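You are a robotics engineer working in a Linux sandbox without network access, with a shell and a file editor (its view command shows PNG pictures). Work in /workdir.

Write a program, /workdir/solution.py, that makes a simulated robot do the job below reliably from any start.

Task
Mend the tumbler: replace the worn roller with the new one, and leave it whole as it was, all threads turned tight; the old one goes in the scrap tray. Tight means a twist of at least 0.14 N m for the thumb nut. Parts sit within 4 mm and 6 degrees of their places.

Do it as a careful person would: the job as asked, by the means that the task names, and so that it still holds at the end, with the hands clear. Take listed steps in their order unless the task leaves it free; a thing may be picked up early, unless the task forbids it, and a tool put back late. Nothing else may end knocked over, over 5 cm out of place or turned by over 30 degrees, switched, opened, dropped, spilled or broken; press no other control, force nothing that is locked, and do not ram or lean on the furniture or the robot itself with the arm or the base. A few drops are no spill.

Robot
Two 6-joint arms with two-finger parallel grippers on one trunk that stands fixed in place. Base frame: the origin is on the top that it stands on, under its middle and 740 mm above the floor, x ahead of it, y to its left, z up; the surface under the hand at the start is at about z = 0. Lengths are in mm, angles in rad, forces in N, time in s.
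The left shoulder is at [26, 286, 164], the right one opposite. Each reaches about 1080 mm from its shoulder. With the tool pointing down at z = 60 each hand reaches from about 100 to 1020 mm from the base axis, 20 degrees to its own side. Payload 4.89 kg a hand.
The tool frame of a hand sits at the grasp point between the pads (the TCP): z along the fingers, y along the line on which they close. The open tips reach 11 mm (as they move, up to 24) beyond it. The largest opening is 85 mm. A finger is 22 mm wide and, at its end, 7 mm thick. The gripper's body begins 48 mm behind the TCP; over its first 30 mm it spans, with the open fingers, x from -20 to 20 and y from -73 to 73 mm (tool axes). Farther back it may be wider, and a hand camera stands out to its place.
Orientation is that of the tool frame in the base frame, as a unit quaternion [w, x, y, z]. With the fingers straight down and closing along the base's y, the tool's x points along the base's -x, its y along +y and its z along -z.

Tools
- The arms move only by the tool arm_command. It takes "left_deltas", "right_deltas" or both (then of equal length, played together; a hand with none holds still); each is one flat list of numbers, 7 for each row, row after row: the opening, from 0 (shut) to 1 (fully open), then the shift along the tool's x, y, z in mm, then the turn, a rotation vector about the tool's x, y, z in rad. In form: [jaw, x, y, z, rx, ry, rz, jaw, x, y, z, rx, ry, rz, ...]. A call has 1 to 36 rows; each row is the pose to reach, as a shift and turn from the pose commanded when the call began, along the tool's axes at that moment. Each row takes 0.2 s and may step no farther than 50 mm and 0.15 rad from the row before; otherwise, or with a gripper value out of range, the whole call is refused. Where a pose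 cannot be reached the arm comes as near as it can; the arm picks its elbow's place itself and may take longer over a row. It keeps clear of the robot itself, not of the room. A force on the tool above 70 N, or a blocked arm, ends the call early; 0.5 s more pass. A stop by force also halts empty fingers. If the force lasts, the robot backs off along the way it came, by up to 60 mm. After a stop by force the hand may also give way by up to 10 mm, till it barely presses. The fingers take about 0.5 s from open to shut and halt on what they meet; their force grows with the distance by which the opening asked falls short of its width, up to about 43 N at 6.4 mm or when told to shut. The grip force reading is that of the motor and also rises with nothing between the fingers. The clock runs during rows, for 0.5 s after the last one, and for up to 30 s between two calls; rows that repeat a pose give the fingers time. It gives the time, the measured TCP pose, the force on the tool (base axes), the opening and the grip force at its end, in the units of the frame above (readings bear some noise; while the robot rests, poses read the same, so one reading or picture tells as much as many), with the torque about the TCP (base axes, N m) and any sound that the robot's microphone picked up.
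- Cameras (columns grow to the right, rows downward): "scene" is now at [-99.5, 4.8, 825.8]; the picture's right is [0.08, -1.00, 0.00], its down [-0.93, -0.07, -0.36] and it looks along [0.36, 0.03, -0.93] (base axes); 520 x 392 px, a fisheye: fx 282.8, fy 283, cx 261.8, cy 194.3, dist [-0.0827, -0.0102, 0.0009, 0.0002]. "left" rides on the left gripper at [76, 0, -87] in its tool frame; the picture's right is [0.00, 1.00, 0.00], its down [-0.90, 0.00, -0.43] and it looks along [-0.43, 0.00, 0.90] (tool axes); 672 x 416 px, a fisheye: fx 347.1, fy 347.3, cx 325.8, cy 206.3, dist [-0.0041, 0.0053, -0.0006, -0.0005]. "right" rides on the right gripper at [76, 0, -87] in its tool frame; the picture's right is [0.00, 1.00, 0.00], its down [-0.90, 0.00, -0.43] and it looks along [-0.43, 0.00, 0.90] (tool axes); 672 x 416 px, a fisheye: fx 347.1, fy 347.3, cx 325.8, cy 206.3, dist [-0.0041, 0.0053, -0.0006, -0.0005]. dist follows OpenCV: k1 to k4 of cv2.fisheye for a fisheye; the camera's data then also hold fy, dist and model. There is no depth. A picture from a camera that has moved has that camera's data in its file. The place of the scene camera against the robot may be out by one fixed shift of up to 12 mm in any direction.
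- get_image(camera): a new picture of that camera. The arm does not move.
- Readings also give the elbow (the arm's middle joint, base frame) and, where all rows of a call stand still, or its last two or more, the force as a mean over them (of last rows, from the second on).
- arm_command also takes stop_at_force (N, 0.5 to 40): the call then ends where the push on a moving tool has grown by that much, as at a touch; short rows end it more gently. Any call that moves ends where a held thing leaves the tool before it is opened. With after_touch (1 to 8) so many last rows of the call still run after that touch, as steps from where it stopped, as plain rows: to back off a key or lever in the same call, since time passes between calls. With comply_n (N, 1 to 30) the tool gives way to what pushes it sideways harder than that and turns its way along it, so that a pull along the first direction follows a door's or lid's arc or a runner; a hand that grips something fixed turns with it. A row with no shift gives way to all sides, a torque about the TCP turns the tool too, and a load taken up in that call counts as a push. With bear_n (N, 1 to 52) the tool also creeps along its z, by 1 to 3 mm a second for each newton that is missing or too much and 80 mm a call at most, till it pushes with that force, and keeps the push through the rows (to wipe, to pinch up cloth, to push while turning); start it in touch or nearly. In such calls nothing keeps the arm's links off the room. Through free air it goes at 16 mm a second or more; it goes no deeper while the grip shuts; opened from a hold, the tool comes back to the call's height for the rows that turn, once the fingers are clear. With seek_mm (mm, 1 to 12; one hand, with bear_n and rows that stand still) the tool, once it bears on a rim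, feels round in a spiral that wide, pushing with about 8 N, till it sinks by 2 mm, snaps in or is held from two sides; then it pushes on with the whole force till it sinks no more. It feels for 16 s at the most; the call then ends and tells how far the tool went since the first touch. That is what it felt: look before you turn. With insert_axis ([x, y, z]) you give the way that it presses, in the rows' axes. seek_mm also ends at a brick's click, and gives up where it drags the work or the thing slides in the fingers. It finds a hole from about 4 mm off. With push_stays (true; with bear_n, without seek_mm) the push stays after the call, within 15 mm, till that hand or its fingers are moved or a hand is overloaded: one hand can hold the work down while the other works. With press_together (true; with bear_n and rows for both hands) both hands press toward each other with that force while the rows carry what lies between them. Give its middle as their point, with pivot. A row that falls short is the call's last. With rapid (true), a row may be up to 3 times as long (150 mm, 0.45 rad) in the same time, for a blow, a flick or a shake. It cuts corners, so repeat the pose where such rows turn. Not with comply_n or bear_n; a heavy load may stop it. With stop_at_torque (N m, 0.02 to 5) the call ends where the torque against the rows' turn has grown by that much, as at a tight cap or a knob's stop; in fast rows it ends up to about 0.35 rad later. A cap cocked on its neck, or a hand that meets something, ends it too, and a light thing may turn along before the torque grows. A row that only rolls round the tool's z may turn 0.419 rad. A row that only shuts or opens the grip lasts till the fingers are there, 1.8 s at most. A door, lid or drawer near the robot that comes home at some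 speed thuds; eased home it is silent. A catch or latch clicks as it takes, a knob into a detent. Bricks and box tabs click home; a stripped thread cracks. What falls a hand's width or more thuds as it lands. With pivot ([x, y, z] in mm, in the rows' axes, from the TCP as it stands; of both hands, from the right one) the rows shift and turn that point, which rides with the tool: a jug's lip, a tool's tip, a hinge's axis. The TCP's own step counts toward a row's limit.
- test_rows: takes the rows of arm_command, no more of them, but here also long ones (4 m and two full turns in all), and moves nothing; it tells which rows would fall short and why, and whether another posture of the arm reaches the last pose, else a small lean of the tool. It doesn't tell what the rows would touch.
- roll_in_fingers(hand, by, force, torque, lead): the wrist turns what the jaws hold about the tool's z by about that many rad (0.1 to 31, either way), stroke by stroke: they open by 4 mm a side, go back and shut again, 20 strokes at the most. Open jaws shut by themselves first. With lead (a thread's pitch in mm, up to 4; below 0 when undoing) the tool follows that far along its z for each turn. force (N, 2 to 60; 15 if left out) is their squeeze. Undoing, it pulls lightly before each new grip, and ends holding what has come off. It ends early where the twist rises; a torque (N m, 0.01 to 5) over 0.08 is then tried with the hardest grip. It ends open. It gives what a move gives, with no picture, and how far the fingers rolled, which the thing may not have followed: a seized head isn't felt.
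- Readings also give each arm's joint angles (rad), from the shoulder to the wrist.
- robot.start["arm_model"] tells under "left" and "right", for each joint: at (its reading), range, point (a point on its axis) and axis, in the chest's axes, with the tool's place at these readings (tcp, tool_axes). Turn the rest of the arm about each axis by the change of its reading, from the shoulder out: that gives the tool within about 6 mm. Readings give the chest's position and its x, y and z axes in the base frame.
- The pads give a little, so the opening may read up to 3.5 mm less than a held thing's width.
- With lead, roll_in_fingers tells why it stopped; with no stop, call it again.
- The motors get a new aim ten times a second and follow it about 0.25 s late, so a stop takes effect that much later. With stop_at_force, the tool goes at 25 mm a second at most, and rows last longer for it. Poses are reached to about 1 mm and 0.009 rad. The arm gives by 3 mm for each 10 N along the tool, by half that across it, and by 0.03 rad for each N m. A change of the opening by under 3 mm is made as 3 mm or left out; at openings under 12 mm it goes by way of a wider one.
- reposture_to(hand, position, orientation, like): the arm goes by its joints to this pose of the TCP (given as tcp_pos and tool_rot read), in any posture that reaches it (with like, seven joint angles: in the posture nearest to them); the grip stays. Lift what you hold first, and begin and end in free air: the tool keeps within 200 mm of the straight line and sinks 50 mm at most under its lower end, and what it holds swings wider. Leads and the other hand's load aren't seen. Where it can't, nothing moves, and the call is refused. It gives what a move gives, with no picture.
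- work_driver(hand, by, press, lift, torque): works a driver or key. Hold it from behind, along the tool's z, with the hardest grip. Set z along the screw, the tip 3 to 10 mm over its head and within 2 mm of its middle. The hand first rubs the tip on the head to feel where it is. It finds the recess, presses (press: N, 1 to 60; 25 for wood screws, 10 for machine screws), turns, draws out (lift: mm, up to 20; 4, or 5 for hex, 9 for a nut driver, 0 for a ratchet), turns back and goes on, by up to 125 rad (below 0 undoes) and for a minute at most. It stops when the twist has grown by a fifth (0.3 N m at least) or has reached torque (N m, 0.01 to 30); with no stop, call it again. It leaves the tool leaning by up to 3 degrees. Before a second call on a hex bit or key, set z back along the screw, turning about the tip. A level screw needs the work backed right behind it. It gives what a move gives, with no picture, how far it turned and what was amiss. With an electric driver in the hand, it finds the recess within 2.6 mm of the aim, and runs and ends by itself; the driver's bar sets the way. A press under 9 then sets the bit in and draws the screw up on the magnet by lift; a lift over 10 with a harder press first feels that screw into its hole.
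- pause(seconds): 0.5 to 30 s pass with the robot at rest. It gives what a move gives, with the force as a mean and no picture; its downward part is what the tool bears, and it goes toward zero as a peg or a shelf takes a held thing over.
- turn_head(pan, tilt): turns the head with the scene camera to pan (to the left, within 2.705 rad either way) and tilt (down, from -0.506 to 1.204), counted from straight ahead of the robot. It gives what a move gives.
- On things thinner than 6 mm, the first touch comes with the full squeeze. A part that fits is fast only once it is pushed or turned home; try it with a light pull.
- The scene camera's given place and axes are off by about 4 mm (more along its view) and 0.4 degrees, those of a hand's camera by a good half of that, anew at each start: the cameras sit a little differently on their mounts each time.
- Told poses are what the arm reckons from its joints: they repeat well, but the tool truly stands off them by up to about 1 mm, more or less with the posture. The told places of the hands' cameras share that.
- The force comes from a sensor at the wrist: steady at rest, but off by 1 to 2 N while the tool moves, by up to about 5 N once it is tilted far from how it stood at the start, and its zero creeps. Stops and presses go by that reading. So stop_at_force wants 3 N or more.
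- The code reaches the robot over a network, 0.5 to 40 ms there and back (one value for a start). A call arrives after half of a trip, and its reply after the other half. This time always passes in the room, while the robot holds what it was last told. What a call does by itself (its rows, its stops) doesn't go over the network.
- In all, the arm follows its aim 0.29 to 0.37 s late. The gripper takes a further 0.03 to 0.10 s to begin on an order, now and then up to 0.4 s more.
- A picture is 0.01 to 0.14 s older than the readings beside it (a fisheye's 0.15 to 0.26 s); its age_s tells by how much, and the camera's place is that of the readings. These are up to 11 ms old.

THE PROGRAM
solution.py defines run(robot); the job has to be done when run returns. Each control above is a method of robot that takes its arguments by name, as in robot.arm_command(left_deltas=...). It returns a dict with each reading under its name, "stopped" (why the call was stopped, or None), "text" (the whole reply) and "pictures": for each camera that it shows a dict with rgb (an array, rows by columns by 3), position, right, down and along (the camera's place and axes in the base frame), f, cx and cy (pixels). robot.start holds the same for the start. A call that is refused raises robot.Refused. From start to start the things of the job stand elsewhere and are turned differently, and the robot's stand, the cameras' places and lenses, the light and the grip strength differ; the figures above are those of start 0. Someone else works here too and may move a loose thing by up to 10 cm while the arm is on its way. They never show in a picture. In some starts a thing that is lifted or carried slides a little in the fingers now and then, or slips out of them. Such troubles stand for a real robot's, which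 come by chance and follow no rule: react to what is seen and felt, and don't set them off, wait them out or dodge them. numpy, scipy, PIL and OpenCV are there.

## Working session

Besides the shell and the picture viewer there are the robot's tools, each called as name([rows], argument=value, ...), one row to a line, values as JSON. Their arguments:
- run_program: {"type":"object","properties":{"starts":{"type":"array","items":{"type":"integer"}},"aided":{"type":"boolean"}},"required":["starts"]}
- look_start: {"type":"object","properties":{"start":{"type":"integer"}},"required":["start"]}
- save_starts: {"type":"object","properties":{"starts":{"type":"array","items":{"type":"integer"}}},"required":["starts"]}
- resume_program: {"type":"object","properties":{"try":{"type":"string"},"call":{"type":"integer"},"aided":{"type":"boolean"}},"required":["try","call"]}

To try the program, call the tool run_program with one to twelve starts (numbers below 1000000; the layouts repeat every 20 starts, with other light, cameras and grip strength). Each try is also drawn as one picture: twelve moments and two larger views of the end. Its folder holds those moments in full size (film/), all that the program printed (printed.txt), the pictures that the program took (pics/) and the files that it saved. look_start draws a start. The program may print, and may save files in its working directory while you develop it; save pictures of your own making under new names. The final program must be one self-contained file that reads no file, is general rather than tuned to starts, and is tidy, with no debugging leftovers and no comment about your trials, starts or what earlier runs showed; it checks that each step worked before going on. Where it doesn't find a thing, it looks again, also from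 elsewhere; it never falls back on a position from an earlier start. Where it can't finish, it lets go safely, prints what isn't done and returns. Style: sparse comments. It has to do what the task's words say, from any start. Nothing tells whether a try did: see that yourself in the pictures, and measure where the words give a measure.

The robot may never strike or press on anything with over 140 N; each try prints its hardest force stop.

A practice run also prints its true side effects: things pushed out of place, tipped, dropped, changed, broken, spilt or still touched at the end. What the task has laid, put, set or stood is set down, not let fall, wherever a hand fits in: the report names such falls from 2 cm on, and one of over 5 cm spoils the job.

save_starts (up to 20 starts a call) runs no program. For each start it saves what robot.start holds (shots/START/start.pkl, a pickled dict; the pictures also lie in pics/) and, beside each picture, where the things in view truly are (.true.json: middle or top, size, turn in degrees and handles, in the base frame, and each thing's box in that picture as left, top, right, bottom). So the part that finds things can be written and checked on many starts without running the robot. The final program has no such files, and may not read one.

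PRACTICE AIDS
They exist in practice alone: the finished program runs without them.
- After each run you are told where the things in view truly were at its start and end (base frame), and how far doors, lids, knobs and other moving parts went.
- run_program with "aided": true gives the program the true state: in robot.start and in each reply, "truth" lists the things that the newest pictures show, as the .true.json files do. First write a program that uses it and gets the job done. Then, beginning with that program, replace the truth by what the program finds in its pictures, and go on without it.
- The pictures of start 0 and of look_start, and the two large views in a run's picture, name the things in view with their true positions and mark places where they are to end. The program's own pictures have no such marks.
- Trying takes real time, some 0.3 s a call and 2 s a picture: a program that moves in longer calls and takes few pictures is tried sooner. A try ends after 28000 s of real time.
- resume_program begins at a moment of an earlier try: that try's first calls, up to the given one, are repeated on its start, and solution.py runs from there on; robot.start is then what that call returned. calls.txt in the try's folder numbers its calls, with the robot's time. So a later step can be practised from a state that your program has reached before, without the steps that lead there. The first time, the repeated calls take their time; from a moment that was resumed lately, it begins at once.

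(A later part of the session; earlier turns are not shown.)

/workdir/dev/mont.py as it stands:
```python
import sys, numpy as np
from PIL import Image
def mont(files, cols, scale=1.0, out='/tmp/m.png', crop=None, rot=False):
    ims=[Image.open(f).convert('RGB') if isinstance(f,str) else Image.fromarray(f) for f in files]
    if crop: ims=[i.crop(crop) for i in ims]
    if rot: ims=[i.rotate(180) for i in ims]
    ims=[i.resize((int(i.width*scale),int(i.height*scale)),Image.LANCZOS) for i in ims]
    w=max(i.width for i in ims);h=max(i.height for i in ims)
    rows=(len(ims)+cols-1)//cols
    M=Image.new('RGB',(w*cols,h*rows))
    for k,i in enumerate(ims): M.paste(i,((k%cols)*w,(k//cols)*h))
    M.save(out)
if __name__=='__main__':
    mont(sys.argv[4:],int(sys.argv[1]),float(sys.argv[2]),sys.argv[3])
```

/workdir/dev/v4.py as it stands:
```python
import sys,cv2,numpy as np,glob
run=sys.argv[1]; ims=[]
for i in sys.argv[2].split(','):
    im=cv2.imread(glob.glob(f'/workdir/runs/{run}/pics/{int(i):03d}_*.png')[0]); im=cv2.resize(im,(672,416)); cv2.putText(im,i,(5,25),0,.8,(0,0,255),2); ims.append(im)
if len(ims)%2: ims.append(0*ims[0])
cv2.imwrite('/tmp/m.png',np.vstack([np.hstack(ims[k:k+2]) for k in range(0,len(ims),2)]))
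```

run_program(starts=[110,111,112,113,114,115,116,117,118,119])

```text
start 110: the program ran to its end; ended at 1218 s after 328 calls; force stops 0; side effects: none; picture: runs/032_start110/film.png
truly, at the start (base frame, mm): rock tumbler base middle [297.0, -63.0, 51.0], turned -124.0 degrees; black idle roller middle [318.0, -71.0, 70.0], turned -124.0 degrees; new roller middle [164.0, 118.0, 12.0], turned -88.0 degrees; bearing keeper middle [334.0, -7.0, 83.0], turned -124.0 degrees; bearing keeper middle [265.0, -110.0, 83.0], turned -124.0 degrees; tumbler barrel middle [299.0, -59.0, 101.0], turned -124.0 degrees; thumb nut middle [334.0, -7.0, 97.0], turned -124.0 degrees; thumb nut middle [265.0, -110.0, 97.0], turned -124.0 degrees; worn roller middle [279.0, -50.0, 70.0], turned -124.0 degrees; scrap tray top [351.0, 165.0, 4.0], turned -90.0 degrees; leaflet middle [536.0, 3.0, 133.0], turned -89.0 degrees; scrap tray middle [351.0, 165.0, 14.0], turned -90.0 degrees; steel parts tray middle [301.0, -295.0, 7.0], turned -90.0 degrees; purple amethyst sprig middle [438.0, -490.0, 36.0], turned -90.0 degrees; orange carnelian sprig middle [377.0, -490.0, 36.0], turned -90.0 degrees; roller cradle middle [231.0, 155.0, 13.0], turned -90.0 degrees
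truly, at the end (base frame, mm): rock tumbler base middle [295.0, -64.0, 51.0], turned -124.0 degrees; black idle roller middle [317.0, -71.0, 70.0], turned -124.0 degrees; new roller middle [277.0, -50.0, 70.0], turned -124.0 degrees; bearing keeper middle [333.0, -7.0, 83.0], turned -124.0 degrees; bearing keeper middle [263.0, -111.0, 83.0], turned -123.0 degrees; tumbler barrel middle [298.0, -60.0, 100.0], turned -124.0 degrees; thumb nut middle [333.0, -8.0, 97.0], turned -132.0 degrees; thumb nut middle [264.0, -111.0, 97.0], turned 137.0 degrees; worn roller middle [352.0, 170.0, 16.0], turned 90.0 degrees; scrap tray top [351.0, 165.0, 4.0], turned -90.0 degrees; purple amethyst sprig middle [438.0, -490.0, 36.0], turned -90.0 degrees; orange carnelian sprig middle [377.0, -490.0, 36.0], turned -90.0 degrees; orange carnelian sprig middle [316.0, -490.0, 36.0], turned -90.0 degrees; red garnet sprig middle [438.0, -550.0, 36.0], turned -90.0 degrees; green aventurine sprig middle [377.0, -550.0, 36.0], turned -90.0 degrees; yellow citrine sprig middle [316.0, -550.0, 36.0], turned -90.0 degrees
The tumbler is mended.

start 111: the program ran to its end; ended at 1398 s after 377 calls; force stops 0; side effects: none; picture: runs/032_start111/film.png
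truly, at the start (base frame, mm): rock tumbler base middle [197.0, -89.0, 51.0], turned -78.0 degrees; black idle roller middle [217.0, -80.0, 70.0], turned -78.0 degrees; new roller middle [161.0, 156.0, 12.0], turned 79.0 degrees; bearing keeper middle [183.0, -23.0, 83.0], turned -78.0 degrees; bearing keeper middle [208.0, -145.0, 83.0], turned -78.0 degrees; tumbler barrel middle [196.0, -84.0, 101.0], turned -78.0 degrees; thumb nut middle [183.0, -23.0, 97.0], turned -78.0 degrees; thumb nut middle [208.0, -145.0, 97.0], turned -78.0 degrees; worn roller middle [175.0, -93.0, 70.0], turned -78.0 degrees; scrap tray top [351.0, 165.0, 4.0], turned -90.0 degrees; leaflet middle [532.0, -53.0, 133.0], turned -86.0 degrees; purple amethyst sprig middle [438.0, -490.0, 36.0], turned -90.0 degrees; orange carnelian sprig middle [377.0, -490.0, 36.0], turned -90.0 degrees; steel parts tray middle [301.0, -295.0, 7.0], turned -90.0 degrees; orange carnelian sprig middle [316.0, -490.0, 36.0], turned -90.0 degrees; red garnet sprig middle [438.0, -550.0, 36.0], turned -90.0 degrees
truly, at the end (base frame, mm): rock tumbler base middle [194.0, -91.0, 51.0], turned -79.0 degrees; black idle roller middle [215.0, -82.0, 70.0], turned -79.0 degrees; new roller middle [172.0, -95.0, 70.0], turned -79.0 degrees; bearing keeper middle [181.0, -25.0, 83.0], turned -79.0 degrees; bearing keeper middle [205.0, -147.0, 83.0], turned -79.0 degrees; tumbler barrel middle [193.0, -84.0, 100.0], turned -79.0 degrees; thumb nut middle [181.0, -25.0, 97.0], turned 168.0 degrees; thumb nut middle [205.0, -147.0, 97.0], turned -11.0 degrees; worn roller middle [352.0, 163.0, 16.0], turned -90.0 degrees; scrap tray top [351.0, 165.0, 4.0], turned -90.0 degrees; purple amethyst sprig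 middle [438.0, -490.0, 36.0], turned -90.0 degrees; orange carnelian sprig middle [377.0, -490.0, 36.0], turned -90.0 degrees; orange carnelian sprig middle [316.0, -490.0, 36.0], turned -90.0 degrees; red garnet sprig middle [438.0, -550.0, 36.0], turned -90.0 degrees; green aventurine sprig middle [377.0, -550.0, 36.0], turned -90.0 degrees; yellow citrine sprig middle [316.0, -550.0, 36.0], turned -90.0 degrees
install new roller: the fingers met something
install keeper: the fingers did not close on it
The tumbler is mended.

start 112: the program ran to its end; ended at 750 s after 190 calls; force stops 0; side effects: none; picture: runs/032_start112/film.png
truly, at the start (base frame, mm): rock tumbler base middle [140.0, -16.0, 51.0], turned -78.0 degrees; new roller middle [220.0, 191.0, 16.0], turned -22.0 degrees; bearing keeper middle [126.0, 49.0, 83.0], turned -78.0 degrees; bearing keeper middle [152.0, -72.0, 83.0], turned -78.0 degrees; tumbler barrel middle [139.0, -11.0, 101.0], turned -78.0 degrees; thumb nut middle [126.0, 49.0, 97.0], turned -78.0 degrees; thumb nut middle [152.0, -72.0, 97.0], turned -78.0 degrees; worn roller middle [118.0, -21.0, 70.0], turned -78.0 degrees; scrap tray top [368.0, -14.0, 4.0], turned 82.0 degrees; leaflet middle [542.0, -21.0, 133.0], turned -91.0 degrees; steel parts tray middle [301.0, -295.0, 7.0], turned -90.0 degrees; purple amethyst sprig middle [438.0, -490.0, 36.0], turned -90.0 degrees; scrap tray middle [368.0, -14.0, 14.0], turned 82.0 degrees; orange carnelian sprig middle [377.0, -490.0, 36.0], turned -90.0 degrees; orange carnelian sprig middle [316.0, -490.0, 36.0], turned -90.0 degrees; red garnet sprig middle [438.0, -550.0, 36.0], turned -90.0 degrees
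truly, at the end (base frame, mm): rock tumbler base middle [139.0, -17.0, 51.0], turned -78.0 degrees; black idle roller middle [160.0, -8.0, 70.0], turned -78.0 degrees; new roller middle [220.0, 191.0, 16.0], turned -22.0 degrees; bearing keeper middle [126.0, 49.0, 83.0], turned -78.0 degrees; bearing keeper middle [267.0, -240.0, 12.0], turned -90.0 degrees; tumbler barrel middle [354.0, -345.0, 32.0], turned 0.0 degrees; thumb nut middle [372.0, -280.0, 10.0], turned 180.0 degrees; thumb nut middle [380.0, -239.0, 10.0], turned 90.0 degrees; worn roller middle [118.0, -21.0, 70.0], turned -78.0 degrees; scrap tray top [368.0, -14.0, 4.0], turned 82.0 degrees; purple amethyst sprig middle [438.0, -490.0, 36.0], turned -90.0 degrees; orange carnelian sprig middle [377.0, -490.0, 36.0], turned -90.0 degrees; orange carnelian sprig middle [316.0, -490.0, 36.0], turned -90.0 degrees; red garnet sprig middle [438.0, -550.0, 36.0], turned -90.0 degrees; green aventurine sprig middle [377.0, -550.0, 36.0], turned -90.0 degrees; yellow citrine sprig middle [316.0, -550.0, 36.0], turned -90.0 degrees
Stopped: the keeper is nowhere to be seen. Not done: locate keeper, remove keeper, remove worn roller, remove worn roller, install new roller, install keeper, install thumb nut, tighten thumb nut, install thumb nut, tighten thumb nut, install barrel, inspect worn roller

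start 113: the program ran to its end; ended at 1243 s after 335 calls; force stops 0; side effects: none; picture: runs/032_start113/film.png
truly, at the start (base frame, mm): rock tumbler base middle [187.0, -21.0, 51.0], turned -110.0 degrees; new roller middle [387.0, -52.0, 12.0], turned 126.0 degrees; bearing keeper middle [211.0, 43.0, 83.0], turned -110.0 degrees; bearing keeper middle [168.0, -74.0, 83.0], turned -110.0 degrees; tumbler barrel middle [189.0, -16.0, 101.0], turned -110.0 degrees; thumb nut middle [168.0, -74.0, 97.0], turned -110.0 degrees; worn roller middle [167.0, -13.0, 70.0], turned -110.0 degrees; scrap tray top [401.0, 165.0, 4.0], turned -90.0 degrees; leaflet middle [582.0, -37.0, 133.0], turned -91.0 degrees; purple amethyst sprig middle [488.0, -490.0, 36.0], turned -90.0 degrees; scrap tray middle [401.0, 165.0, 14.0], turned -90.0 degrees; leaflet middle [630.0, -600.0, 133.0], turned -90.0 degrees; orange carnelian sprig middle [427.0, -490.0, 36.0], turned -90.0 degrees; red garnet sprig middle [488.0, -550.0, 36.0], turned -90.0 degrees; steel parts tray middle [351.0, -295.0, 7.0], turned -90.0 degrees; green aventurine sprig middle [427.0, -550.0, 36.0], turned -90.0 degrees
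truly, at the end (base frame, mm): rock tumbler base middle [186.0, -22.0, 51.0], turned -110.0 degrees; black idle roller middle [209.0, -24.0, 70.0], turned -110.0 degrees; new roller middle [165.0, -13.0, 70.0], turned -110.0 degrees; bearing keeper middle [210.0, 42.0, 83.0], turned -110.0 degrees; bearing keeper middle [166.0, -75.0, 83.0], turned -110.0 degrees; tumbler barrel middle [187.0, -18.0, 100.0], turned -110.0 degrees; thumb nut middle [209.0, 41.0, 97.0], turned -131.0 degrees; thumb nut middle [166.0, -75.0, 97.0], turned 140.0 degrees; worn roller middle [402.0, 169.0, 16.0], turned 90.0 degrees; scrap tray top [401.0, 165.0, 4.0], turned -90.0 degrees; orange carnelian sprig middle [427.0, -490.0, 36.0], turned -90.0 degrees; orange carnelian sprig middle [366.0, -490.0, 36.0], turned -90.0 degrees; purple amethyst sprig middle [488.0, -490.0, 36.0], turned -90.0 degrees; green aventurine sprig middle [305.0, -490.0, 36.0], turned -90.0 degrees; green aventurine sprig middle [427.0, -550.0, 36.0], turned -90.0 degrees; yellow citrine sprig middle [366.0, -550.0, 36.0], turned -90.0 degrees
install keeper: the fingers did not close on it
The tumbler is mended.

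start 114: the program ran to its end; ended at 1263 s after 317 calls; force stops 0; side effects: none; picture: runs/032_start114/film.png
truly, at the start (base frame, mm): rock tumbler base middle [399.0, -74.0, 51.0], turned -95.0 degrees; black idle roller middle [422.0, -72.0, 70.0], turned -95.0 degrees; new roller middle [156.0, 85.0, 12.0], turned 86.0 degrees; bearing keeper middle [405.0, -7.0, 83.0], turned -95.0 degrees; bearing keeper middle [394.0, -131.0, 83.0], turned -95.0 degrees; tumbler barrel middle [400.0, -69.0, 101.0], turned -95.0 degrees; thumb nut middle [405.0, -8.0, 97.0], turned -95.0 degrees; thumb nut middle [394.0, -131.0, 97.0], turned -95.0 degrees; worn roller middle [378.0, -72.0, 70.0], turned -95.0 degrees; scrap tray top [375.0, 184.0, 4.0], turned 94.0 degrees; leaflet middle [601.0, -51.0, 133.0], turned -91.0 degrees; steel parts tray middle [351.0, -295.0, 7.0], turned -90.0 degrees; purple amethyst sprig middle [488.0, -490.0, 36.0], turned -90.0 degrees; orange carnelian sprig middle [427.0, -490.0, 36.0], turned -90.0 degrees; scrap tray middle [375.0, 184.0, 14.0], turned 94.0 degrees; orange carnelian sprig middle [366.0, -490.0, 36.0], turned -90.0 degrees
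truly, at the end (base frame, mm): rock tumbler base middle [396.0, -75.0, 51.0], turned -96.0 degrees; black idle roller middle [419.0, -72.0, 70.0], turned -96.0 degrees; new roller middle [374.0, -72.0, 70.0], turned -96.0 degrees; bearing keeper middle [403.0, -7.0, 83.0], turned -96.0 degrees; bearing keeper middle [390.0, -132.0, 83.0], turned -96.0 degrees; tumbler barrel middle [397.0, -70.0, 100.0], turned -96.0 degrees; thumb nut middle [403.0, -8.0, 97.0], turned -102.0 degrees; thumb nut middle [390.0, -131.0, 97.0], turned -102.0 degrees; worn roller middle [375.0, 189.0, 16.0], turned 94.0 degrees; scrap tray top [375.0, 184.0, 4.0], turned 93.0 degrees; orange carnelian sprig middle [427.0, -490.0, 36.0], turned -90.0 degrees; orange carnelian sprig middle [366.0, -490.0, 36.0], turned -90.0 degrees; purple amethyst sprig middle [488.0, -490.0, 36.0], turned -90.0 degrees; green aventurine sprig middle [305.0, -490.0, 36.0], turned -90.0 degrees; green aventurine sprig middle [427.0, -550.0, 36.0], turned -90.0 degrees; yellow citrine sprig middle [366.0, -550.0, 36.0], turned -90.0 degrees
The tumbler is mended.

start 115: the program ran to its end; ended at 1284 s after 320 calls; force stops 0; side effects: none; picture: runs/032_start115/film.png
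truly, at the start (base frame, mm): rock tumbler base middle [233.0, -74.0, 51.0], turned -106.0 degrees; black idle roller middle [256.0, -75.0, 70.0], turned -106.0 degrees; new roller middle [166.0, 135.0, 12.0], turned -21.0 degrees; bearing keeper middle [251.0, -9.0, 83.0], turned -106.0 degrees; bearing keeper middle [218.0, -129.0, 83.0], turned -106.0 degrees; tumbler barrel middle [235.0, -69.0, 101.0], turned -106.0 degrees; thumb nut middle [218.0, -128.0, 97.0], turned -106.0 degrees; worn roller middle [212.0, -67.0, 70.0], turned -106.0 degrees; scrap tray top [401.0, 165.0, 4.0], turned -90.0 degrees; purple amethyst sprig middle [488.0, -490.0, 36.0], turned -90.0 degrees; leaflet middle [630.0, -600.0, 133.0], turned -90.0 degrees; leaflet middle [600.0, -48.0, 133.0], turned -94.0 degrees; scrap tray middle [401.0, 165.0, 14.0], turned -90.0 degrees; red garnet sprig middle [488.0, -550.0, 36.0], turned -90.0 degrees; orange carnelian sprig middle [427.0, -490.0, 36.0], turned -90.0 degrees; green aventurine sprig middle [427.0, -550.0, 36.0], turned -90.0 degrees
truly, at the end (base frame, mm): rock tumbler base middle [232.0, -74.0, 51.0], turned -106.0 degrees; black idle roller middle [254.0, -75.0, 70.0], turned -106.0 degrees; new roller middle [210.0, -67.0, 70.0], turned -106.0 degrees; bearing keeper middle [250.0, -9.0, 83.0], turned -106.0 degrees; bearing keeper middle [216.0, -128.0, 83.0], turned -106.0 degrees; tumbler barrel middle [234.0, -66.0, 100.0], turned -106.0 degrees; thumb nut middle [250.0, -9.0, 97.0], turned -130.0 degrees; thumb nut middle [216.0, -129.0, 97.0], turned -40.0 degrees; worn roller middle [402.0, 169.0, 16.0], turned 90.0 degrees; scrap tray top [401.0, 165.0, 4.0], turned -90.0 degrees; orange carnelian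 sprig middle [427.0, -490.0, 36.0], turned -90.0 degrees; orange carnelian sprig middle [366.0, -490.0, 36.0], turned -90.0 degrees; purple amethyst sprig middle [488.0, -490.0, 36.0], turned -90.0 degrees; green aventurine sprig middle [305.0, -490.0, 36.0], turned -90.0 degrees; green aventurine sprig middle [427.0, -550.0, 36.0], turned -90.0 degrees; yellow citrine sprig middle [366.0, -550.0, 36.0], turned -90.0 degrees
The tumbler is mended.

start 116: the program ran to its end; ended at 1304 s after 342 calls; force stops 0; side effects: none; picture: runs/032_start116/film.png
truly, at the start (base frame, mm): rock tumbler base middle [279.0, -58.0, 51.0], turned -86.0 degrees; black idle roller middle [301.0, -52.0, 70.0], turned -86.0 degrees; new roller middle [188.0, 163.0, 12.0], turned 52.0 degrees; bearing keeper middle [274.0, 9.0, 83.0], turned -85.0 degrees; bearing keeper middle [284.0, -115.0, 83.0], turned -85.0 degrees; tumbler barrel middle [279.0, -53.0, 101.0], turned -86.0 degrees; thumb nut middle [274.0, 8.0, 97.0], turned -86.0 degrees; thumb nut middle [284.0, -115.0, 97.0], turned -86.0 degrees; worn roller middle [258.0, -60.0, 70.0], turned -86.0 degrees; scrap tray top [401.0, 165.0, 4.0], turned -90.0 degrees; leaflet middle [585.0, 58.0, 133.0], turned -98.0 degrees; purple amethyst sprig middle [488.0, -490.0, 36.0], turned -90.0 degrees; scrap tray middle [401.0, 165.0, 14.0], turned -90.0 degrees; orange carnelian sprig middle [427.0, -490.0, 36.0], turned -90.0 degrees; red garnet sprig middle [488.0, -550.0, 36.0], turned -90.0 degrees; leaflet middle [630.0, -600.0, 133.0], turned -90.0 degrees
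truly, at the end (base frame, mm): rock tumbler base middle [276.0, -59.0, 51.0], turned -86.0 degrees; black idle roller middle [298.0, -53.0, 70.0], turned -86.0 degrees; new roller middle [254.0, -60.0, 70.0], turned -86.0 degrees; bearing keeper middle [272.0, 8.0, 83.0], turned -87.0 degrees; bearing keeper middle [280.0, -117.0, 83.0], turned -86.0 degrees; tumbler barrel middle [276.0, -53.0, 100.0], turned -86.0 degrees; thumb nut middle [272.0, 8.0, 97.0], turned -100.0 degrees; thumb nut middle [280.0, -116.0, 97.0], turned -101.0 degrees; worn roller middle [402.0, 168.0, 16.0], turned 90.0 degrees; scrap tray top [401.0, 165.0, 4.0], turned -90.0 degrees; orange carnelian sprig middle [427.0, -490.0, 36.0], turned -90.0 degrees; orange carnelian sprig middle [366.0, -490.0, 36.0], turned -90.0 degrees; purple amethyst sprig middle [488.0, -490.0, 36.0], turned -90.0 degrees; green aventurine sprig middle [305.0, -490.0, 36.0], turned -90.0 degrees; green aventurine sprig middle [427.0, -550.0, 36.0], turned -90.0 degrees; yellow citrine sprig middle [366.0, -550.0, 36.0], turned -90.0 degrees
remove worn roller: it slipped out of the fingers
The tumbler is mended.

start 117: the program ran to its end; ended at 1207 s after 316 calls; force stops 0; side effects: none; picture: runs/032_start117/film.png
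truly, at the start (base frame, mm): rock tumbler base middle [366.0, -13.0, 51.0], turned -52.0 degrees; black idle roller middle [381.0, 5.0, 70.0], turned -52.0 degrees; new roller middle [144.0, 219.0, 16.0], turned 27.0 degrees; bearing keeper middle [325.0, 41.0, 83.0], turned -52.0 degrees; bearing keeper middle [401.0, -58.0, 83.0], turned -52.0 degrees; tumbler barrel middle [363.0, -9.0, 101.0], turned -52.0 degrees; thumb nut middle [325.0, 41.0, 97.0], turned -52.0 degrees; thumb nut middle [401.0, -58.0, 97.0], turned -52.0 degrees; worn roller middle [349.0, -26.0, 70.0], turned -52.0 degrees; scrap tray top [401.0, 215.0, 4.0], turned -90.0 degrees; leaflet middle [581.0, 16.0, 133.0], turned -90.0 degrees; steel parts tray middle [351.0, -245.0, 7.0], turned -90.0 degrees; purple amethyst sprig middle [488.0, -440.0, 36.0], turned -90.0 degrees; scrap tray middle [401.0, 215.0, 14.0], turned -90.0 degrees; orange carnelian sprig middle [427.0, -440.0, 36.0], turned -90.0 degrees
truly, at the end (base frame, mm): rock tumbler base middle [364.0, -15.0, 51.0], turned -53.0 degrees; black idle roller middle [378.0, 3.0, 70.0], turned -53.0 degrees; new roller middle [345.0, -27.0, 70.0], turned -53.0 degrees; bearing keeper middle [322.0, 39.0, 83.0], turned -53.0 degrees; bearing keeper middle [398.0, -60.0, 83.0], turned -53.0 degrees; tumbler barrel middle [360.0, -10.0, 100.0], turned -53.0 degrees; thumb nut middle [323.0, 39.0, 97.0], turned -70.0 degrees; thumb nut middle [398.0, -60.0, 97.0], turned -70.0 degrees; worn roller middle [403.0, 212.0, 16.0], turned -90.0 degrees; scrap tray top [401.0, 215.0, 4.0], turned -90.0 degrees; orange carnelian sprig middle [427.0, -440.0, 36.0], turned -90.0 degrees; orange carnelian sprig middle [366.0, -440.0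, 36.0], turned -90.0 degrees; purple amethyst sprig middle [488.0, -440.0, 36.0], turned -90.0 degrees; green aventurine sprig middle [427.0, -500.0, 36.0], turned -90.0 degrees; yellow citrine sprig middle [366.0, -500.0, 36.0], turned -90.0 degrees; red garnet sprig middle [488.0, -500.0, 36.0], turned -90.0 degrees
The tumbler is mended.

start 118: the program ran to its end; ended at 1265 s after 319 calls; force stops 0; side effects: none; picture: runs/032_start118/film.png
truly, at the start (base frame, mm): rock tumbler base middle [389.0, -57.0, 51.0], turned -82.0 degrees; black idle roller middle [410.0, -49.0, 70.0], turned -82.0 degrees; new roller middle [211.0, 156.0, 12.0], turned 69.0 degrees; bearing keeper middle [379.0, 10.0, 83.0], turned -82.0 degrees; bearing keeper middle [397.0, -114.0, 83.0], turned -82.0 degrees; tumbler barrel middle [388.0, -52.0, 101.0], turned -82.0 degrees; thumb nut middle [379.0, 9.0, 97.0], turned -82.0 degrees; thumb nut middle [397.0, -113.0, 97.0], turned -82.0 degrees; worn roller middle [367.0, -60.0, 70.0], turned -82.0 degrees; scrap tray top [401.0, 165.0, 4.0], turned -90.0 degrees; leaflet middle [593.0, -93.0, 133.0], turned -90.0 degrees; steel parts tray middle [351.0, -295.0, 7.0], turned -90.0 degrees; scrap tray middle [401.0, 165.0, 14.0], turned -90.0 degrees; purple amethyst sprig middle [488.0, -490.0, 36.0], turned -90.0 degrees; orange carnelian sprig middle [427.0, -490.0, 36.0], turned -90.0 degrees; orange carnelian sprig middle [366.0, -490.0, 36.0], turned -90.0 degrees
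truly, at the end (base frame, mm): rock tumbler base middle [385.0, -58.0, 51.0], turned -82.0 degrees; black idle roller middle [407.0, -49.0, 70.0], turned -82.0 degrees; new roller middle [363.0, -60.0, 70.0], turned -82.0 degrees; bearing keeper middle [376.0, 9.0, 83.0], turned -82.0 degrees; bearing keeper middle [394.0, -114.0, 83.0], turned -82.0 degrees; tumbler barrel middle [385.0, -53.0, 100.0], turned -82.0 degrees; thumb nut middle [376.0, 9.0, 97.0], turned 79.0 degrees; thumb nut middle [393.0, -114.0, 97.0], turned -102.0 degrees; worn roller middle [402.0, 161.0, 16.0], turned -90.0 degrees; scrap tray top [401.0, 165.0, 4.0], turned -90.0 degrees; orange carnelian sprig middle [427.0, -490.0, 36.0], turned -90.0 degrees; orange carnelian sprig middle [366.0, -490.0, 36.0], turned -90.0 degrees; purple amethyst sprig middle [488.0, -490.0, 36.0], turned -90.0 degrees; green aventurine sprig middle [305.0, -490.0, 36.0], turned -90.0 degrees; green aventurine sprig middle [427.0, -550.0, 36.0], turned -90.0 degrees; yellow citrine sprig middle [366.0, -550.0, 36.0], turned -90.0 degrees
The tumbler is mended.

start 119: the program ran to its end; ended at 1240 s after 342 calls; force stops 0; side effects: none; picture: runs/032_start119/film.png
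truly, at the start (base frame, mm): rock tumbler base middle [225.0, -81.0, 51.0], turned -131.0 degrees; black idle roller middle [245.0, -92.0, 70.0], turned -131.0 degrees; new roller middle [116.0, 141.0, 12.0], turned -109.0 degrees; bearing keeper middle [269.0, -30.0, 83.0], turned -131.0 degrees; bearing keeper middle [188.0, -125.0, 83.0], turned -131.0 degrees; tumbler barrel middle [229.0, -77.0, 101.0], turned -131.0 degrees; thumb nut middle [269.0, -30.0, 97.0], turned -131.0 degrees; thumb nut middle [188.0, -125.0, 97.0], turned -131.0 degrees; worn roller middle [209.0, -67.0, 70.0], turned -131.0 degrees; scrap tray top [301.0, 165.0, 4.0], turned -90.0 degrees; leaflet middle [509.0, 24.0, 133.0], turned -88.0 degrees; purple amethyst sprig middle [388.0, -490.0, 36.0], turned -90.0 degrees; scrap tray middle [301.0, 165.0, 14.0], turned -90.0 degrees; steel parts tray middle [251.0, -295.0, 7.0], turned -90.0 degrees; orange carnelian sprig middle [327.0, -490.0, 36.0], turned -90.0 degrees
truly, at the end (base frame, mm): rock tumbler base middle [224.0, -82.0, 51.0], turned -131.0 degrees; black idle roller middle [244.0, -94.0, 70.0], turned -131.0 degrees; new roller middle [208.0, -67.0, 70.0], turned -131.0 degrees; bearing keeper middle [269.0, -31.0, 83.0], turned -132.0 degrees; bearing keeper middle [187.0, -126.0, 83.0], turned -132.0 degrees; tumbler barrel middle [227.0, -79.0, 100.0], turned -131.0 degrees; thumb nut middle [268.0, -32.0, 97.0], turned 56.0 degrees; thumb nut middle [187.0, -126.0, 97.0], turned 139.0 degrees; worn roller middle [302.0, 171.0, 16.0], turned 90.0 degrees; scrap tray top [301.0, 165.0, 4.0], turned -90.0 degrees; purple amethyst sprig middle [388.0, -490.0, 36.0], turned -90.0 degrees; orange carnelian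 sprig middle [327.0, -490.0, 36.0], turned -90.0 degrees; red garnet sprig middle [388.0, -550.0, 36.0], turned -90.0 degrees; green aventurine sprig middle [327.0, -550.0, 36.0], turned -90.0 degrees; orange carnelian sprig middle [266.0, -490.0, 36.0], turned -90.0 degrees; leaflet middle [530.0, -600.0, 133.0], turned -90.0 degrees
The tumbler is mended.
```

```bash
cd /workdir; ls runs/032_start112/pics | grep png | tr '\n' ' '; echo; sed -n 100,135p runs/032_start112/calls.txt | tr '\n' ';'; for s in 111 113; do echo; ls runs/032_start$s/pics | grep png | sed 's/.png//' | tr '\n' ' '; done
```

```text
000_left.png 000_right.png 000_scene.png 005_scene.png 008_left.png 010_left.png 013_left.png 015_left.png 019_right.png 022_right.png 024_right.png 027_right.png 030_right.png 034_right.png 039_left.png 044_right.png 059_right.png 069_right.png 072_right.png 093_right.png 101_right.png 104_right.png 123_right.png 130_right.png 133_right.png 145_right.png 152_right.png 155_right.png 158_right.png 160_right.png 163_right.png 167_right.png 171_right.png 174_right.png 181_right.png 185_right.png 189_right.png 192_right.png 196_right.png 200_right.png 204_right.png 207_right.png 212_right.png 215_right.png 
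100 540.5 s arm_command;101 543.3 s arm_command;102 544.3 s arm_command;103 546.9 s arm_command;104 546.9 s get_image;105 547.1 s test_rows;106 549.8 s arm_command;107 549.8 s get_image;108 553.0 s arm_command;109 554.4 s arm_command;110 556.7 s arm_command;111 558.5 s arm_command;112 559.5 s arm_command;113 562.4 s arm_command;114 565.5 s test_rows;115 565.5 s test_rows;116 568.1 s arm_command;117 568.1 s test_rows;118 570.0 s arm_command;119 570.0 s get_image;120 572.7 s arm_command;121 578.0 s arm_command;122 580.5 s arm_command;123 581.5 s arm_command;124 583.9 s arm_command;125 584.0 s get_image;126 585.8 s test_rows;127 587.4 s arm_command;128 587.4 s get_image;129 589.3 s test_rows;130 592.0 s arm_command;131 592.0 s get_image;132 594.1 s test_rows;133 594.1 s get_image;134 601.8 s test_rows;135 604.5 s arm_command;
000_left 000_right 000_scene 005_scene 008_left 010_left 013_left 015_left 019_right 022_right 024_right 027_right 031_right 036_left 039_left 044_right 059_right 069_right 072_right 096_right 103_right 106_right 124_right 130_right 134_right 146_right 153_right 156_right 165_right 173_right 177_left 186_left 193_left 196_left 203_left 206_left 213_left 221_left 225_right 228_right 236_right 245_right 248_right 252_right 259_right 262_right 266_right 274_right 281_right 284_right 287_right 291_right 299_right 307_right 315_right 318_right 323_right 331_right 339_right 342_right 352_right 355_right 359_right 367_right 375_right 378_right 388_right 391_right 395_right 401_right 409_right 414_left 415_left 
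000_left 000_right 000_scene 005_scene 008_left 010_left 013_left 015_left 019_right 022_right 024_right 027_right 030_right 035_left 040_right 044_right 059_right 067_right 070_right 092_right 099_right 102_right 121_right 128_right 131_right 143_right 150_right 153_right 162_right 169_right 173_left 182_left 189_left 192_left 195_left 201_left 210_left 214_right 217_right 224_right 233_right 236_right 239_right 246_right 249_right 253_right 256_right 263_right 272_right 276_right 280_right 287_right 295_right 298_right 308_right 311_right 314_right 322_right 330_right 333_right 343_right 346_right 350_right 356_right 365_right 370_left 371_left 
```

```bash
cd /workdir; python3 dev/v4.py 032_start112 145,152,155,158,160,163
```

```text
(no output)
```

View /tmp/m.png

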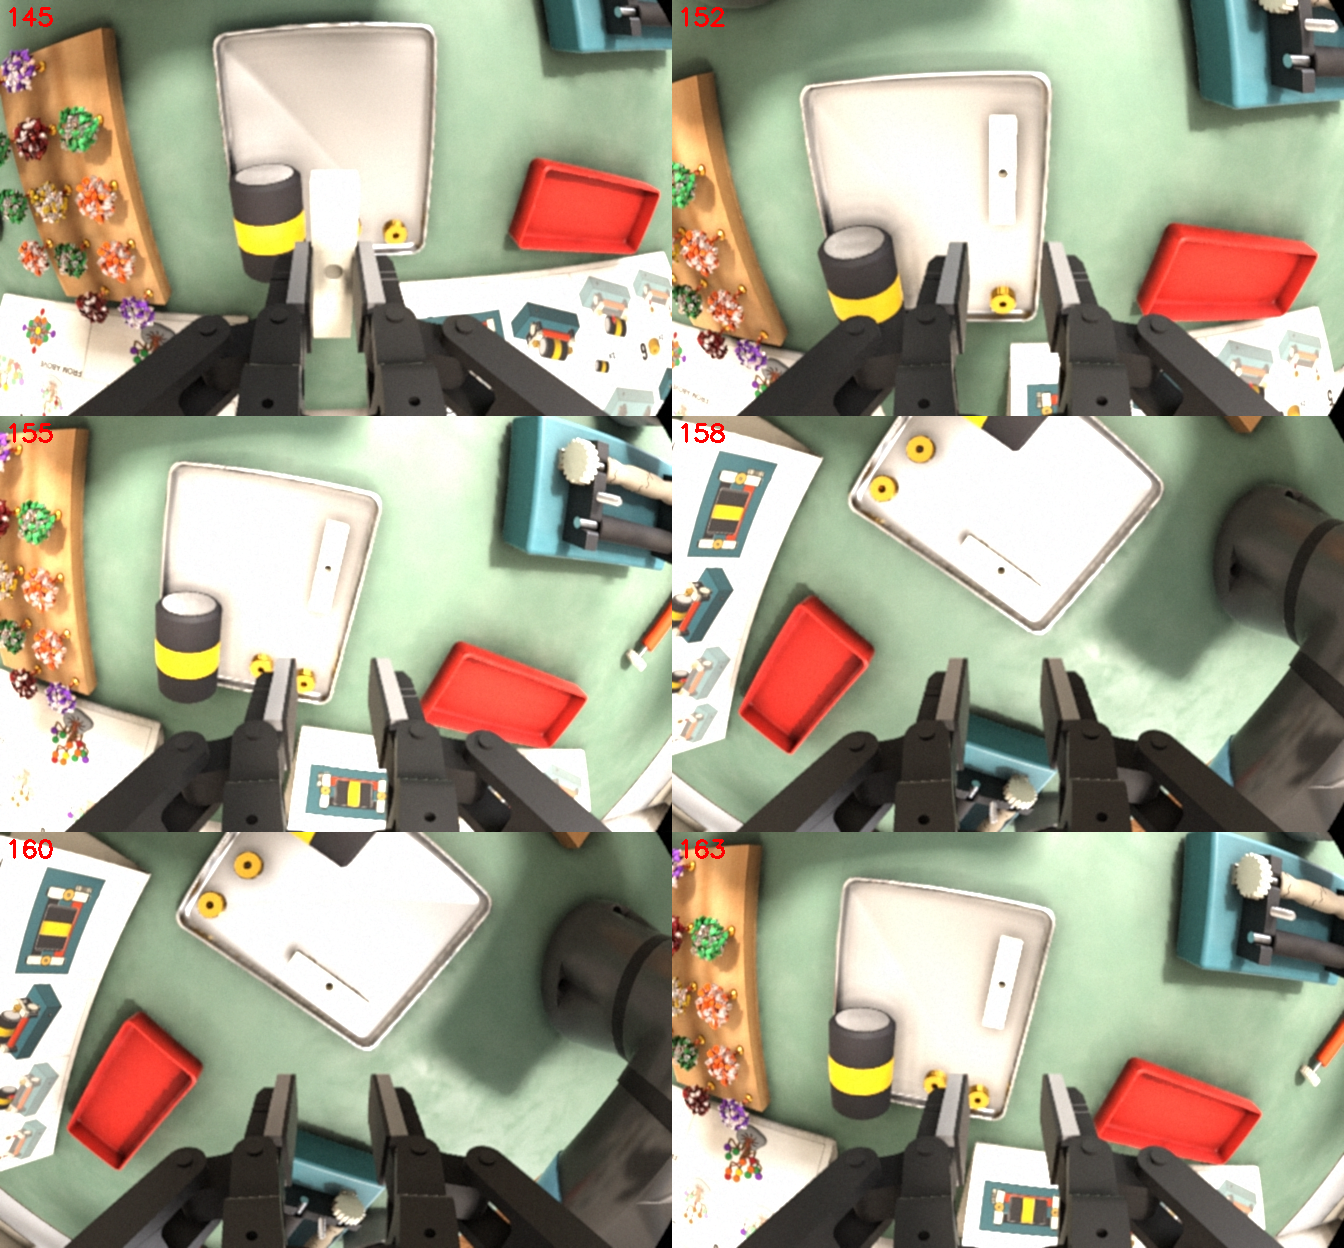

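```bash
cd /workdir; python3 dev/v4.py 032_start111 252,259,262,266,274,281; cp /tmp/m.png /tmp/m1.png; python3 dev/v4.py 032_start113 239,246,249,253,256,263; cp /tmp/m.png /tmp/m2.png
```

```text
(no output)
```

View /tmp/m1.png

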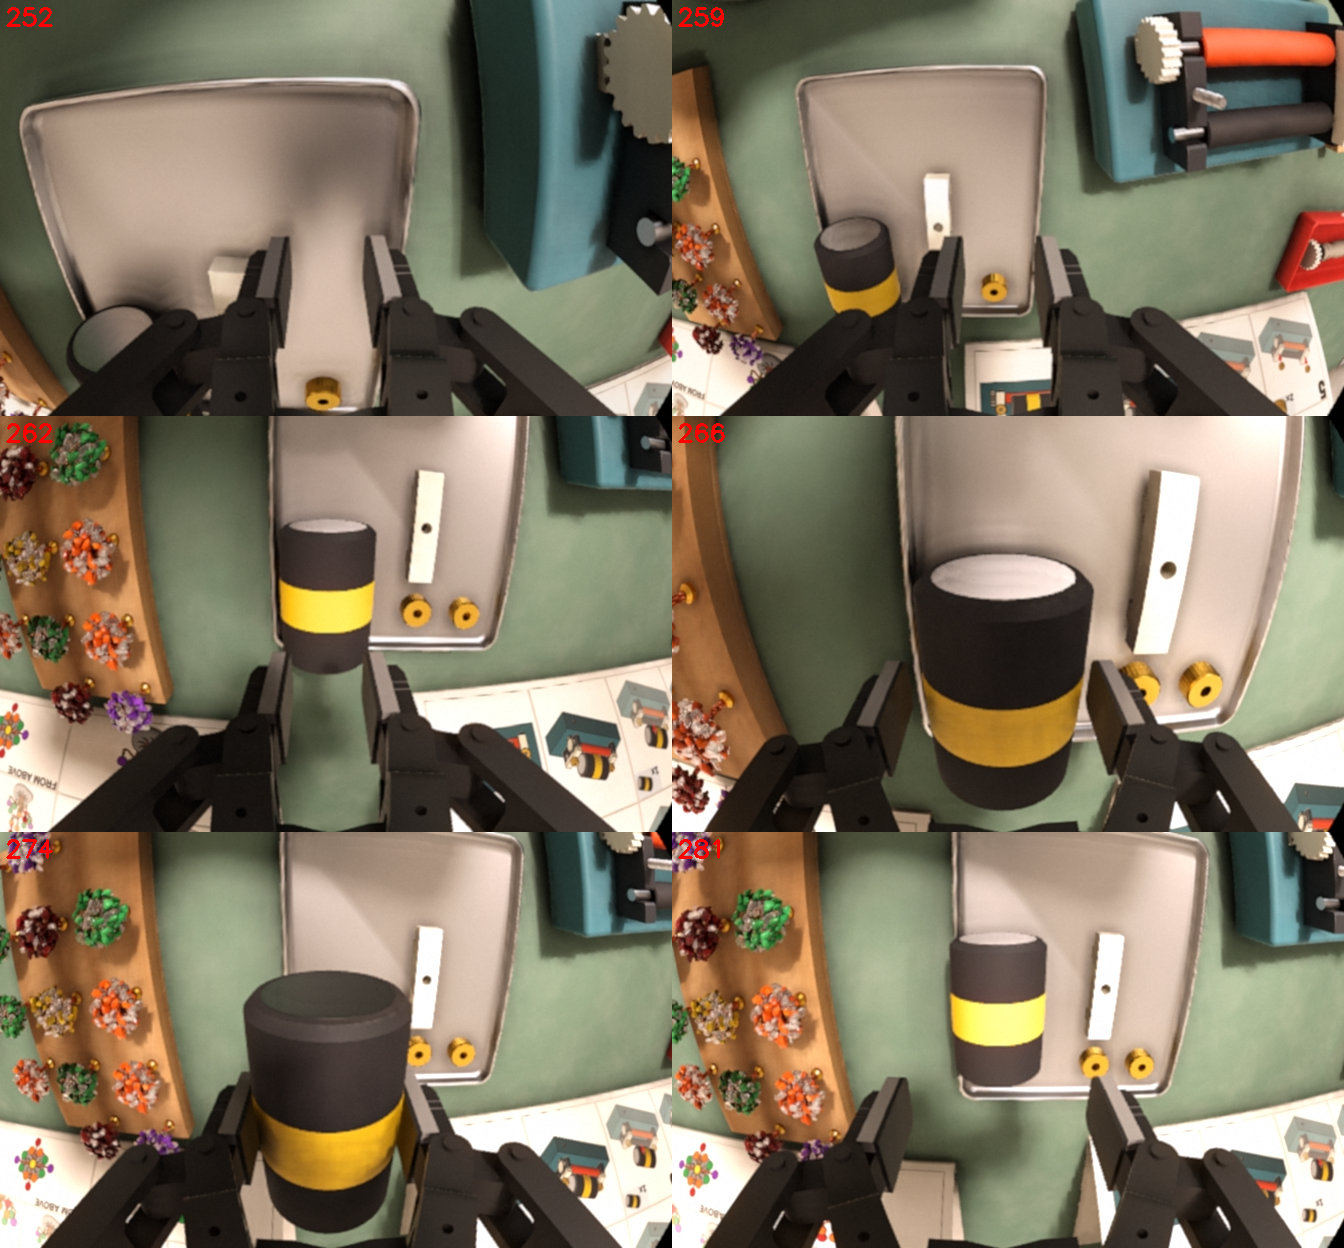

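View /tmp/m2.png

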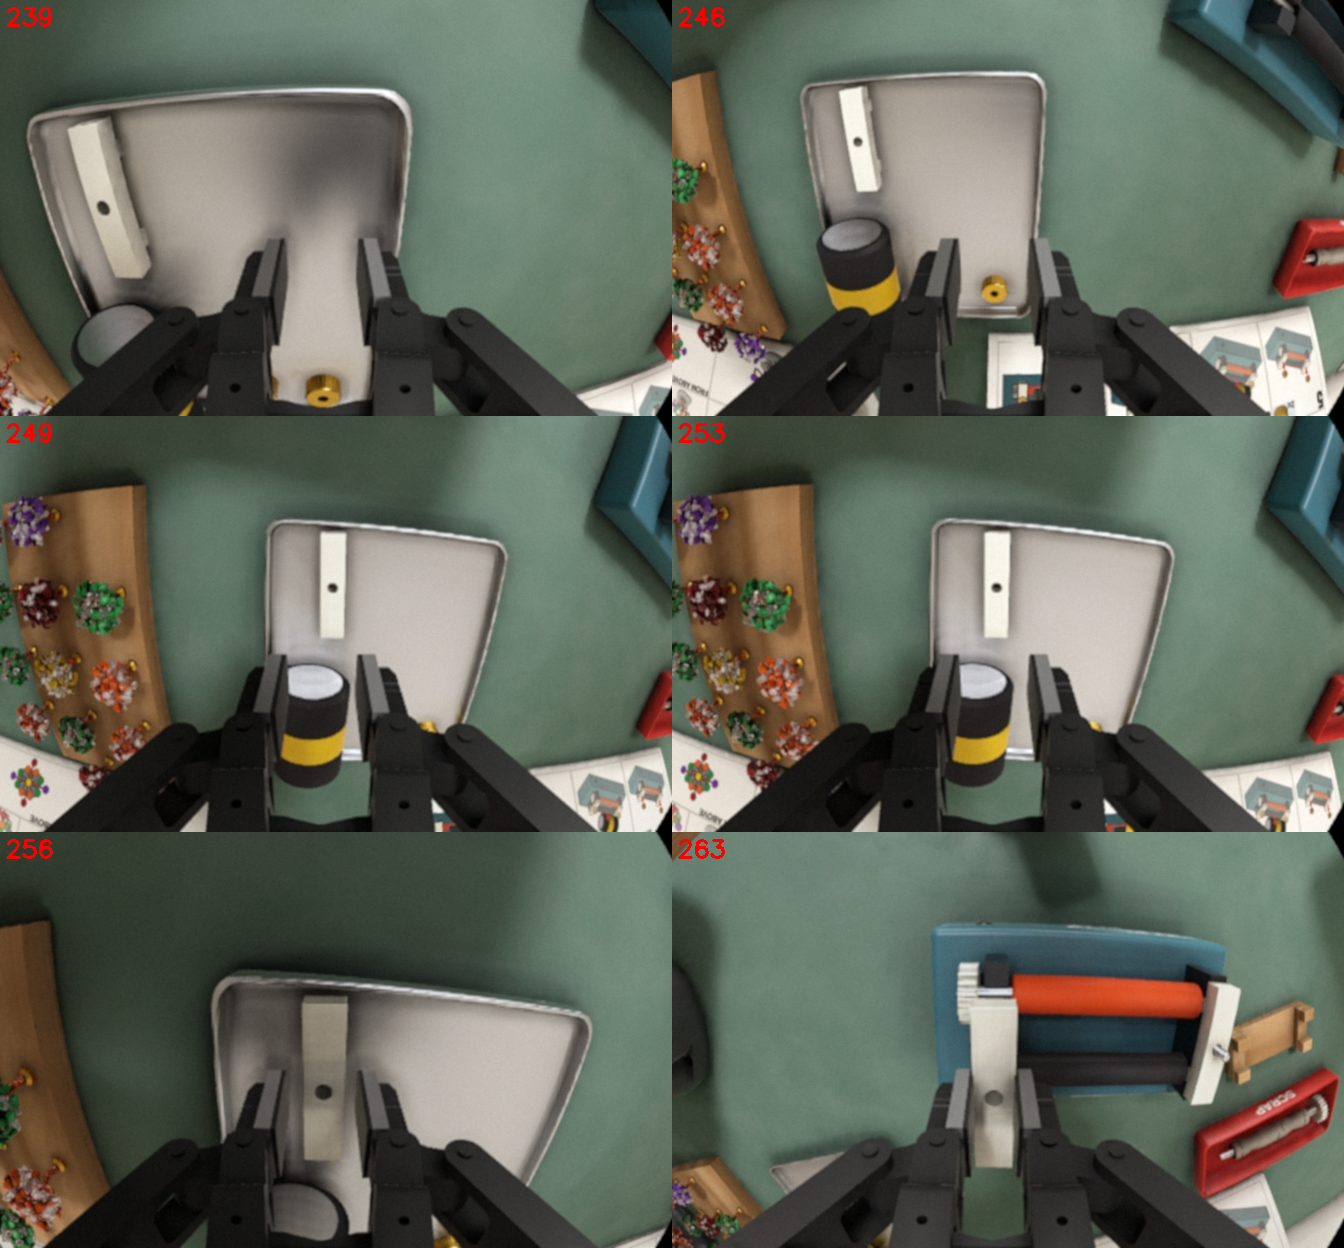

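```bash
cd /workdir/dev; ls ../runs/*/log.pkl | wc -l; cat tl.py | head -40; nproc; cat > t31.py <<'E'
import glob,cv2,numpy as np
seen={}
for r in sorted(glob.glob('../runs/*')):
    s=int(r.split('start')[1]); fs=sorted(glob.glob(r+'/pics/*_right.png'))
    if len(fs)<18: continue
    L=[];C=[]
    for f in fs[6:22]:
        p=cv2.imread(f)[::4,::4].reshape(-1,3).astype(float)+1; b,g,r_=p.T
        m=(g*g>1.17*r_*b)&(g>1.03*b)&(g>.95*r_)&(g>40)
        L.append(np.median(g[m]) if m.any() else 0); C.append((p.min(1)>245).mean())
    seen[s]=(int(np.median(L)),round(float(np.max(C)),3),r.split('/')[-1])
for s,v in sorted(seen.items(),key=lambda x:x[1]): print(v,end=' ')
E
python3 t31.py
```

```text
93
import sys,pickle,numpy as np,cv2
sys.path.insert(0,'/workdir')
import importlib.util,types
S=sys.modules['S']=types.ModuleType('S'); exec(open('/workdir/dev/vis.py').read()+open('/workdir/dev/job.py').read(),S.__dict__)
globals().update({k:v for k,v in S.__dict__.items() if not k.startswith('__')})
from mont import mont
np.set_printoptions(suppress=True,linewidth=200,precision=2)
START=pickle.load(open('/workdir/shots/0/start.pkl','rb'))
class Rob: start=START
def load(run):
    L=pickle.load(open(f'/workdir/runs/{run}/log.pkl','rb'))
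    for l in L:
        if l['rgb'].ndim<3: l['rgb']=cv2.imdecode(l['rgb'],1)
    return L
def state(l):
    job=Job(Rob()); arm=getattr(job,l['hand']); arm.T=pose(l['p'],l['R']); arm.gap=l['gap']; arm.mount=l['mount']; arm.aim=arm.measured()
    for t,(local,parent,*lost) in zip(job.fixtures+job.parts,l["world"]):
        t.lost=bool(lost and lost[0]) or local is None; local=np.eye(4) if local is None else local
        t.local=local; t.parent={None:None,'tumbler':job.tumbler,'left':job.left,'right':job.right}[parent]
        if parent in('left','right'): t.parent.load=t
    return job,arm,View(l,l['mount'],placed(gripper_model(l['gap']),arm.T))
TN={'tumbler':'rock tumbler base','barrel':'tumbler barrel','keeper':'bearing keeper','parts tray':'steel parts tray'}
def truth(l,t):
    c=[x for x in l['truth'] or [] if x['name']==TN.get(t.name,t.name) and 'centre' in x]
    return min(c,key=lambda x:np.linalg.norm(x['centre']-t.p)) if c else None
def draw(l,view,job,things,k=2,crop=None):
    im=cv2.resize(l['rgb'],None,fx=k,fy=k,interpolation=cv2.INTER_CUBIC)
    for t in things:
        p=visible_edges(view,t.solids(),[s for o in job.things if o is not t for s in o.solids()])[0]
        for q in view.project(p): cv2.circle(im,tuple(int(round(v)) for v in (q+.5)*k-.5),1,(255,0,255),-1)
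    if crop is not None:
        c=(view.project(things[0].p)*k).astype(int); c=np.clip(c,crop,np.array(im.shape[1::-1])-crop)
        im=im[c[1]-crop:c[1]+crop,c[0]-crop:c[0]+crop]
    return im
2
(97, 0.021, '029_start103') (100, 0.004, '028_start4') (105, 0.004, '029_start106') (109, 0.001, '028_start19') (110, 0.0, '026_start0') (112, 0.033, '028_start18') (112, 0.075, '029_start107') (113, 0.149, '032_start113') (115, 0.103, '023_start1') (116, 0.013, '029_start105') (116, 0.101, '032_start119') (117, 0.109, '028_start16') (118, 0.056, '029_start108') (118, 0.08, '032_start117') (119, 0.115, '028_start5') (119, 0.122, '023_start14') (122, 0.001, '026_start3') (122, 0.164, '026_start15') (123, 0.03, '032_start114') (124, 0.033, '032_start115') (125, 0.093, '028_start12') (126, 0.112, '029_start101') (128, 0.027, '032_start116') (131, 0.002, '026_start8') (133, 0.119, '023_start7') (133, 0.158, '029_start109') (134, 0.135, '029_start102') (135, 0.076, '029_start100') (136, 0.11, '032_start118') (136, 0.178, '028_start11') (137, 0.174, '027_start13') (138, 0.02, '027_start9') (138, 0.136, '023_start17') (139, 0.03, '023_start10') (139, 0.165, '032_start111') (141, 0.174, '032_start110') (143, 0.155, '029_start104') (172, 0.185, '028_start2') (194, 0.193, '032_start112') 
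```

save_starts(starts=[200,201,202,203,204,205,206,207,208,209,210,211,212,213,214,215,216,217,218,219])

```text
shots/200: start.pkl, pics/000_scene.true.json, pics/000_right.true.json, pics/000_left.true.json
shots/201: start.pkl, pics/000_scene.true.json, pics/000_right.true.json, pics/000_left.true.json
shots/202: start.pkl, pics/000_scene.true.json, pics/000_right.true.json, pics/000_left.true.json
shots/203: start.pkl, pics/000_scene.true.json, pics/000_right.true.json, pics/000_left.true.json
shots/204: start.pkl, pics/000_scene.true.json, pics/000_right.true.json, pics/000_left.true.json
shots/205: start.pkl, pics/000_scene.true.json, pics/000_right.true.json, pics/000_left.true.json
shots/206: start.pkl, pics/000_scene.true.json, pics/000_right.true.json, pics/000_left.true.json
shots/207: start.pkl, pics/000_scene.true.json, pics/000_right.true.json, pics/000_left.true.json
shots/208: start.pkl, pics/000_scene.true.json, pics/000_right.true.json, pics/000_left.true.json
shots/209: start.pkl, pics/000_scene.true.json, pics/000_right.true.json, pics/000_left.true.json
shots/210: start.pkl, pics/000_scene.true.json, pics/000_right.true.json, pics/000_left.true.json
shots/211: start.pkl, pics/000_scene.true.json, pics/000_right.true.json, pics/000_left.true.json
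shots/212: start.pkl, pics/000_scene.true.json, pics/000_right.true.json, pics/000_left.true.json
shots/213: start.pkl, pics/000_scene.true.json, pics/000_right.true.json, pics/000_left.true.json
shots/214: start.pkl, pics/000_scene.true.json, pics/000_right.true.json, pics/000_left.true.json
shots/215: start.pkl, pics/000_scene.true.json, pics/000_right.true.json, pics/000_left.true.json
shots/216: start.pkl, pics/000_scene.true.json, pics/000_right.true.json, pics/000_left.true.json
shots/217: start.pkl, pics/000_scene.true.json, pics/000_right.true.json, pics/000_left.true.json
shots/218: start.pkl, pics/000_scene.true.json, pics/000_right.true.json, pics/000_left.true.json
shots/219: start.pkl, pics/000_scene.true.json, pics/000_right.true.json, pics/000_left.true.json
```

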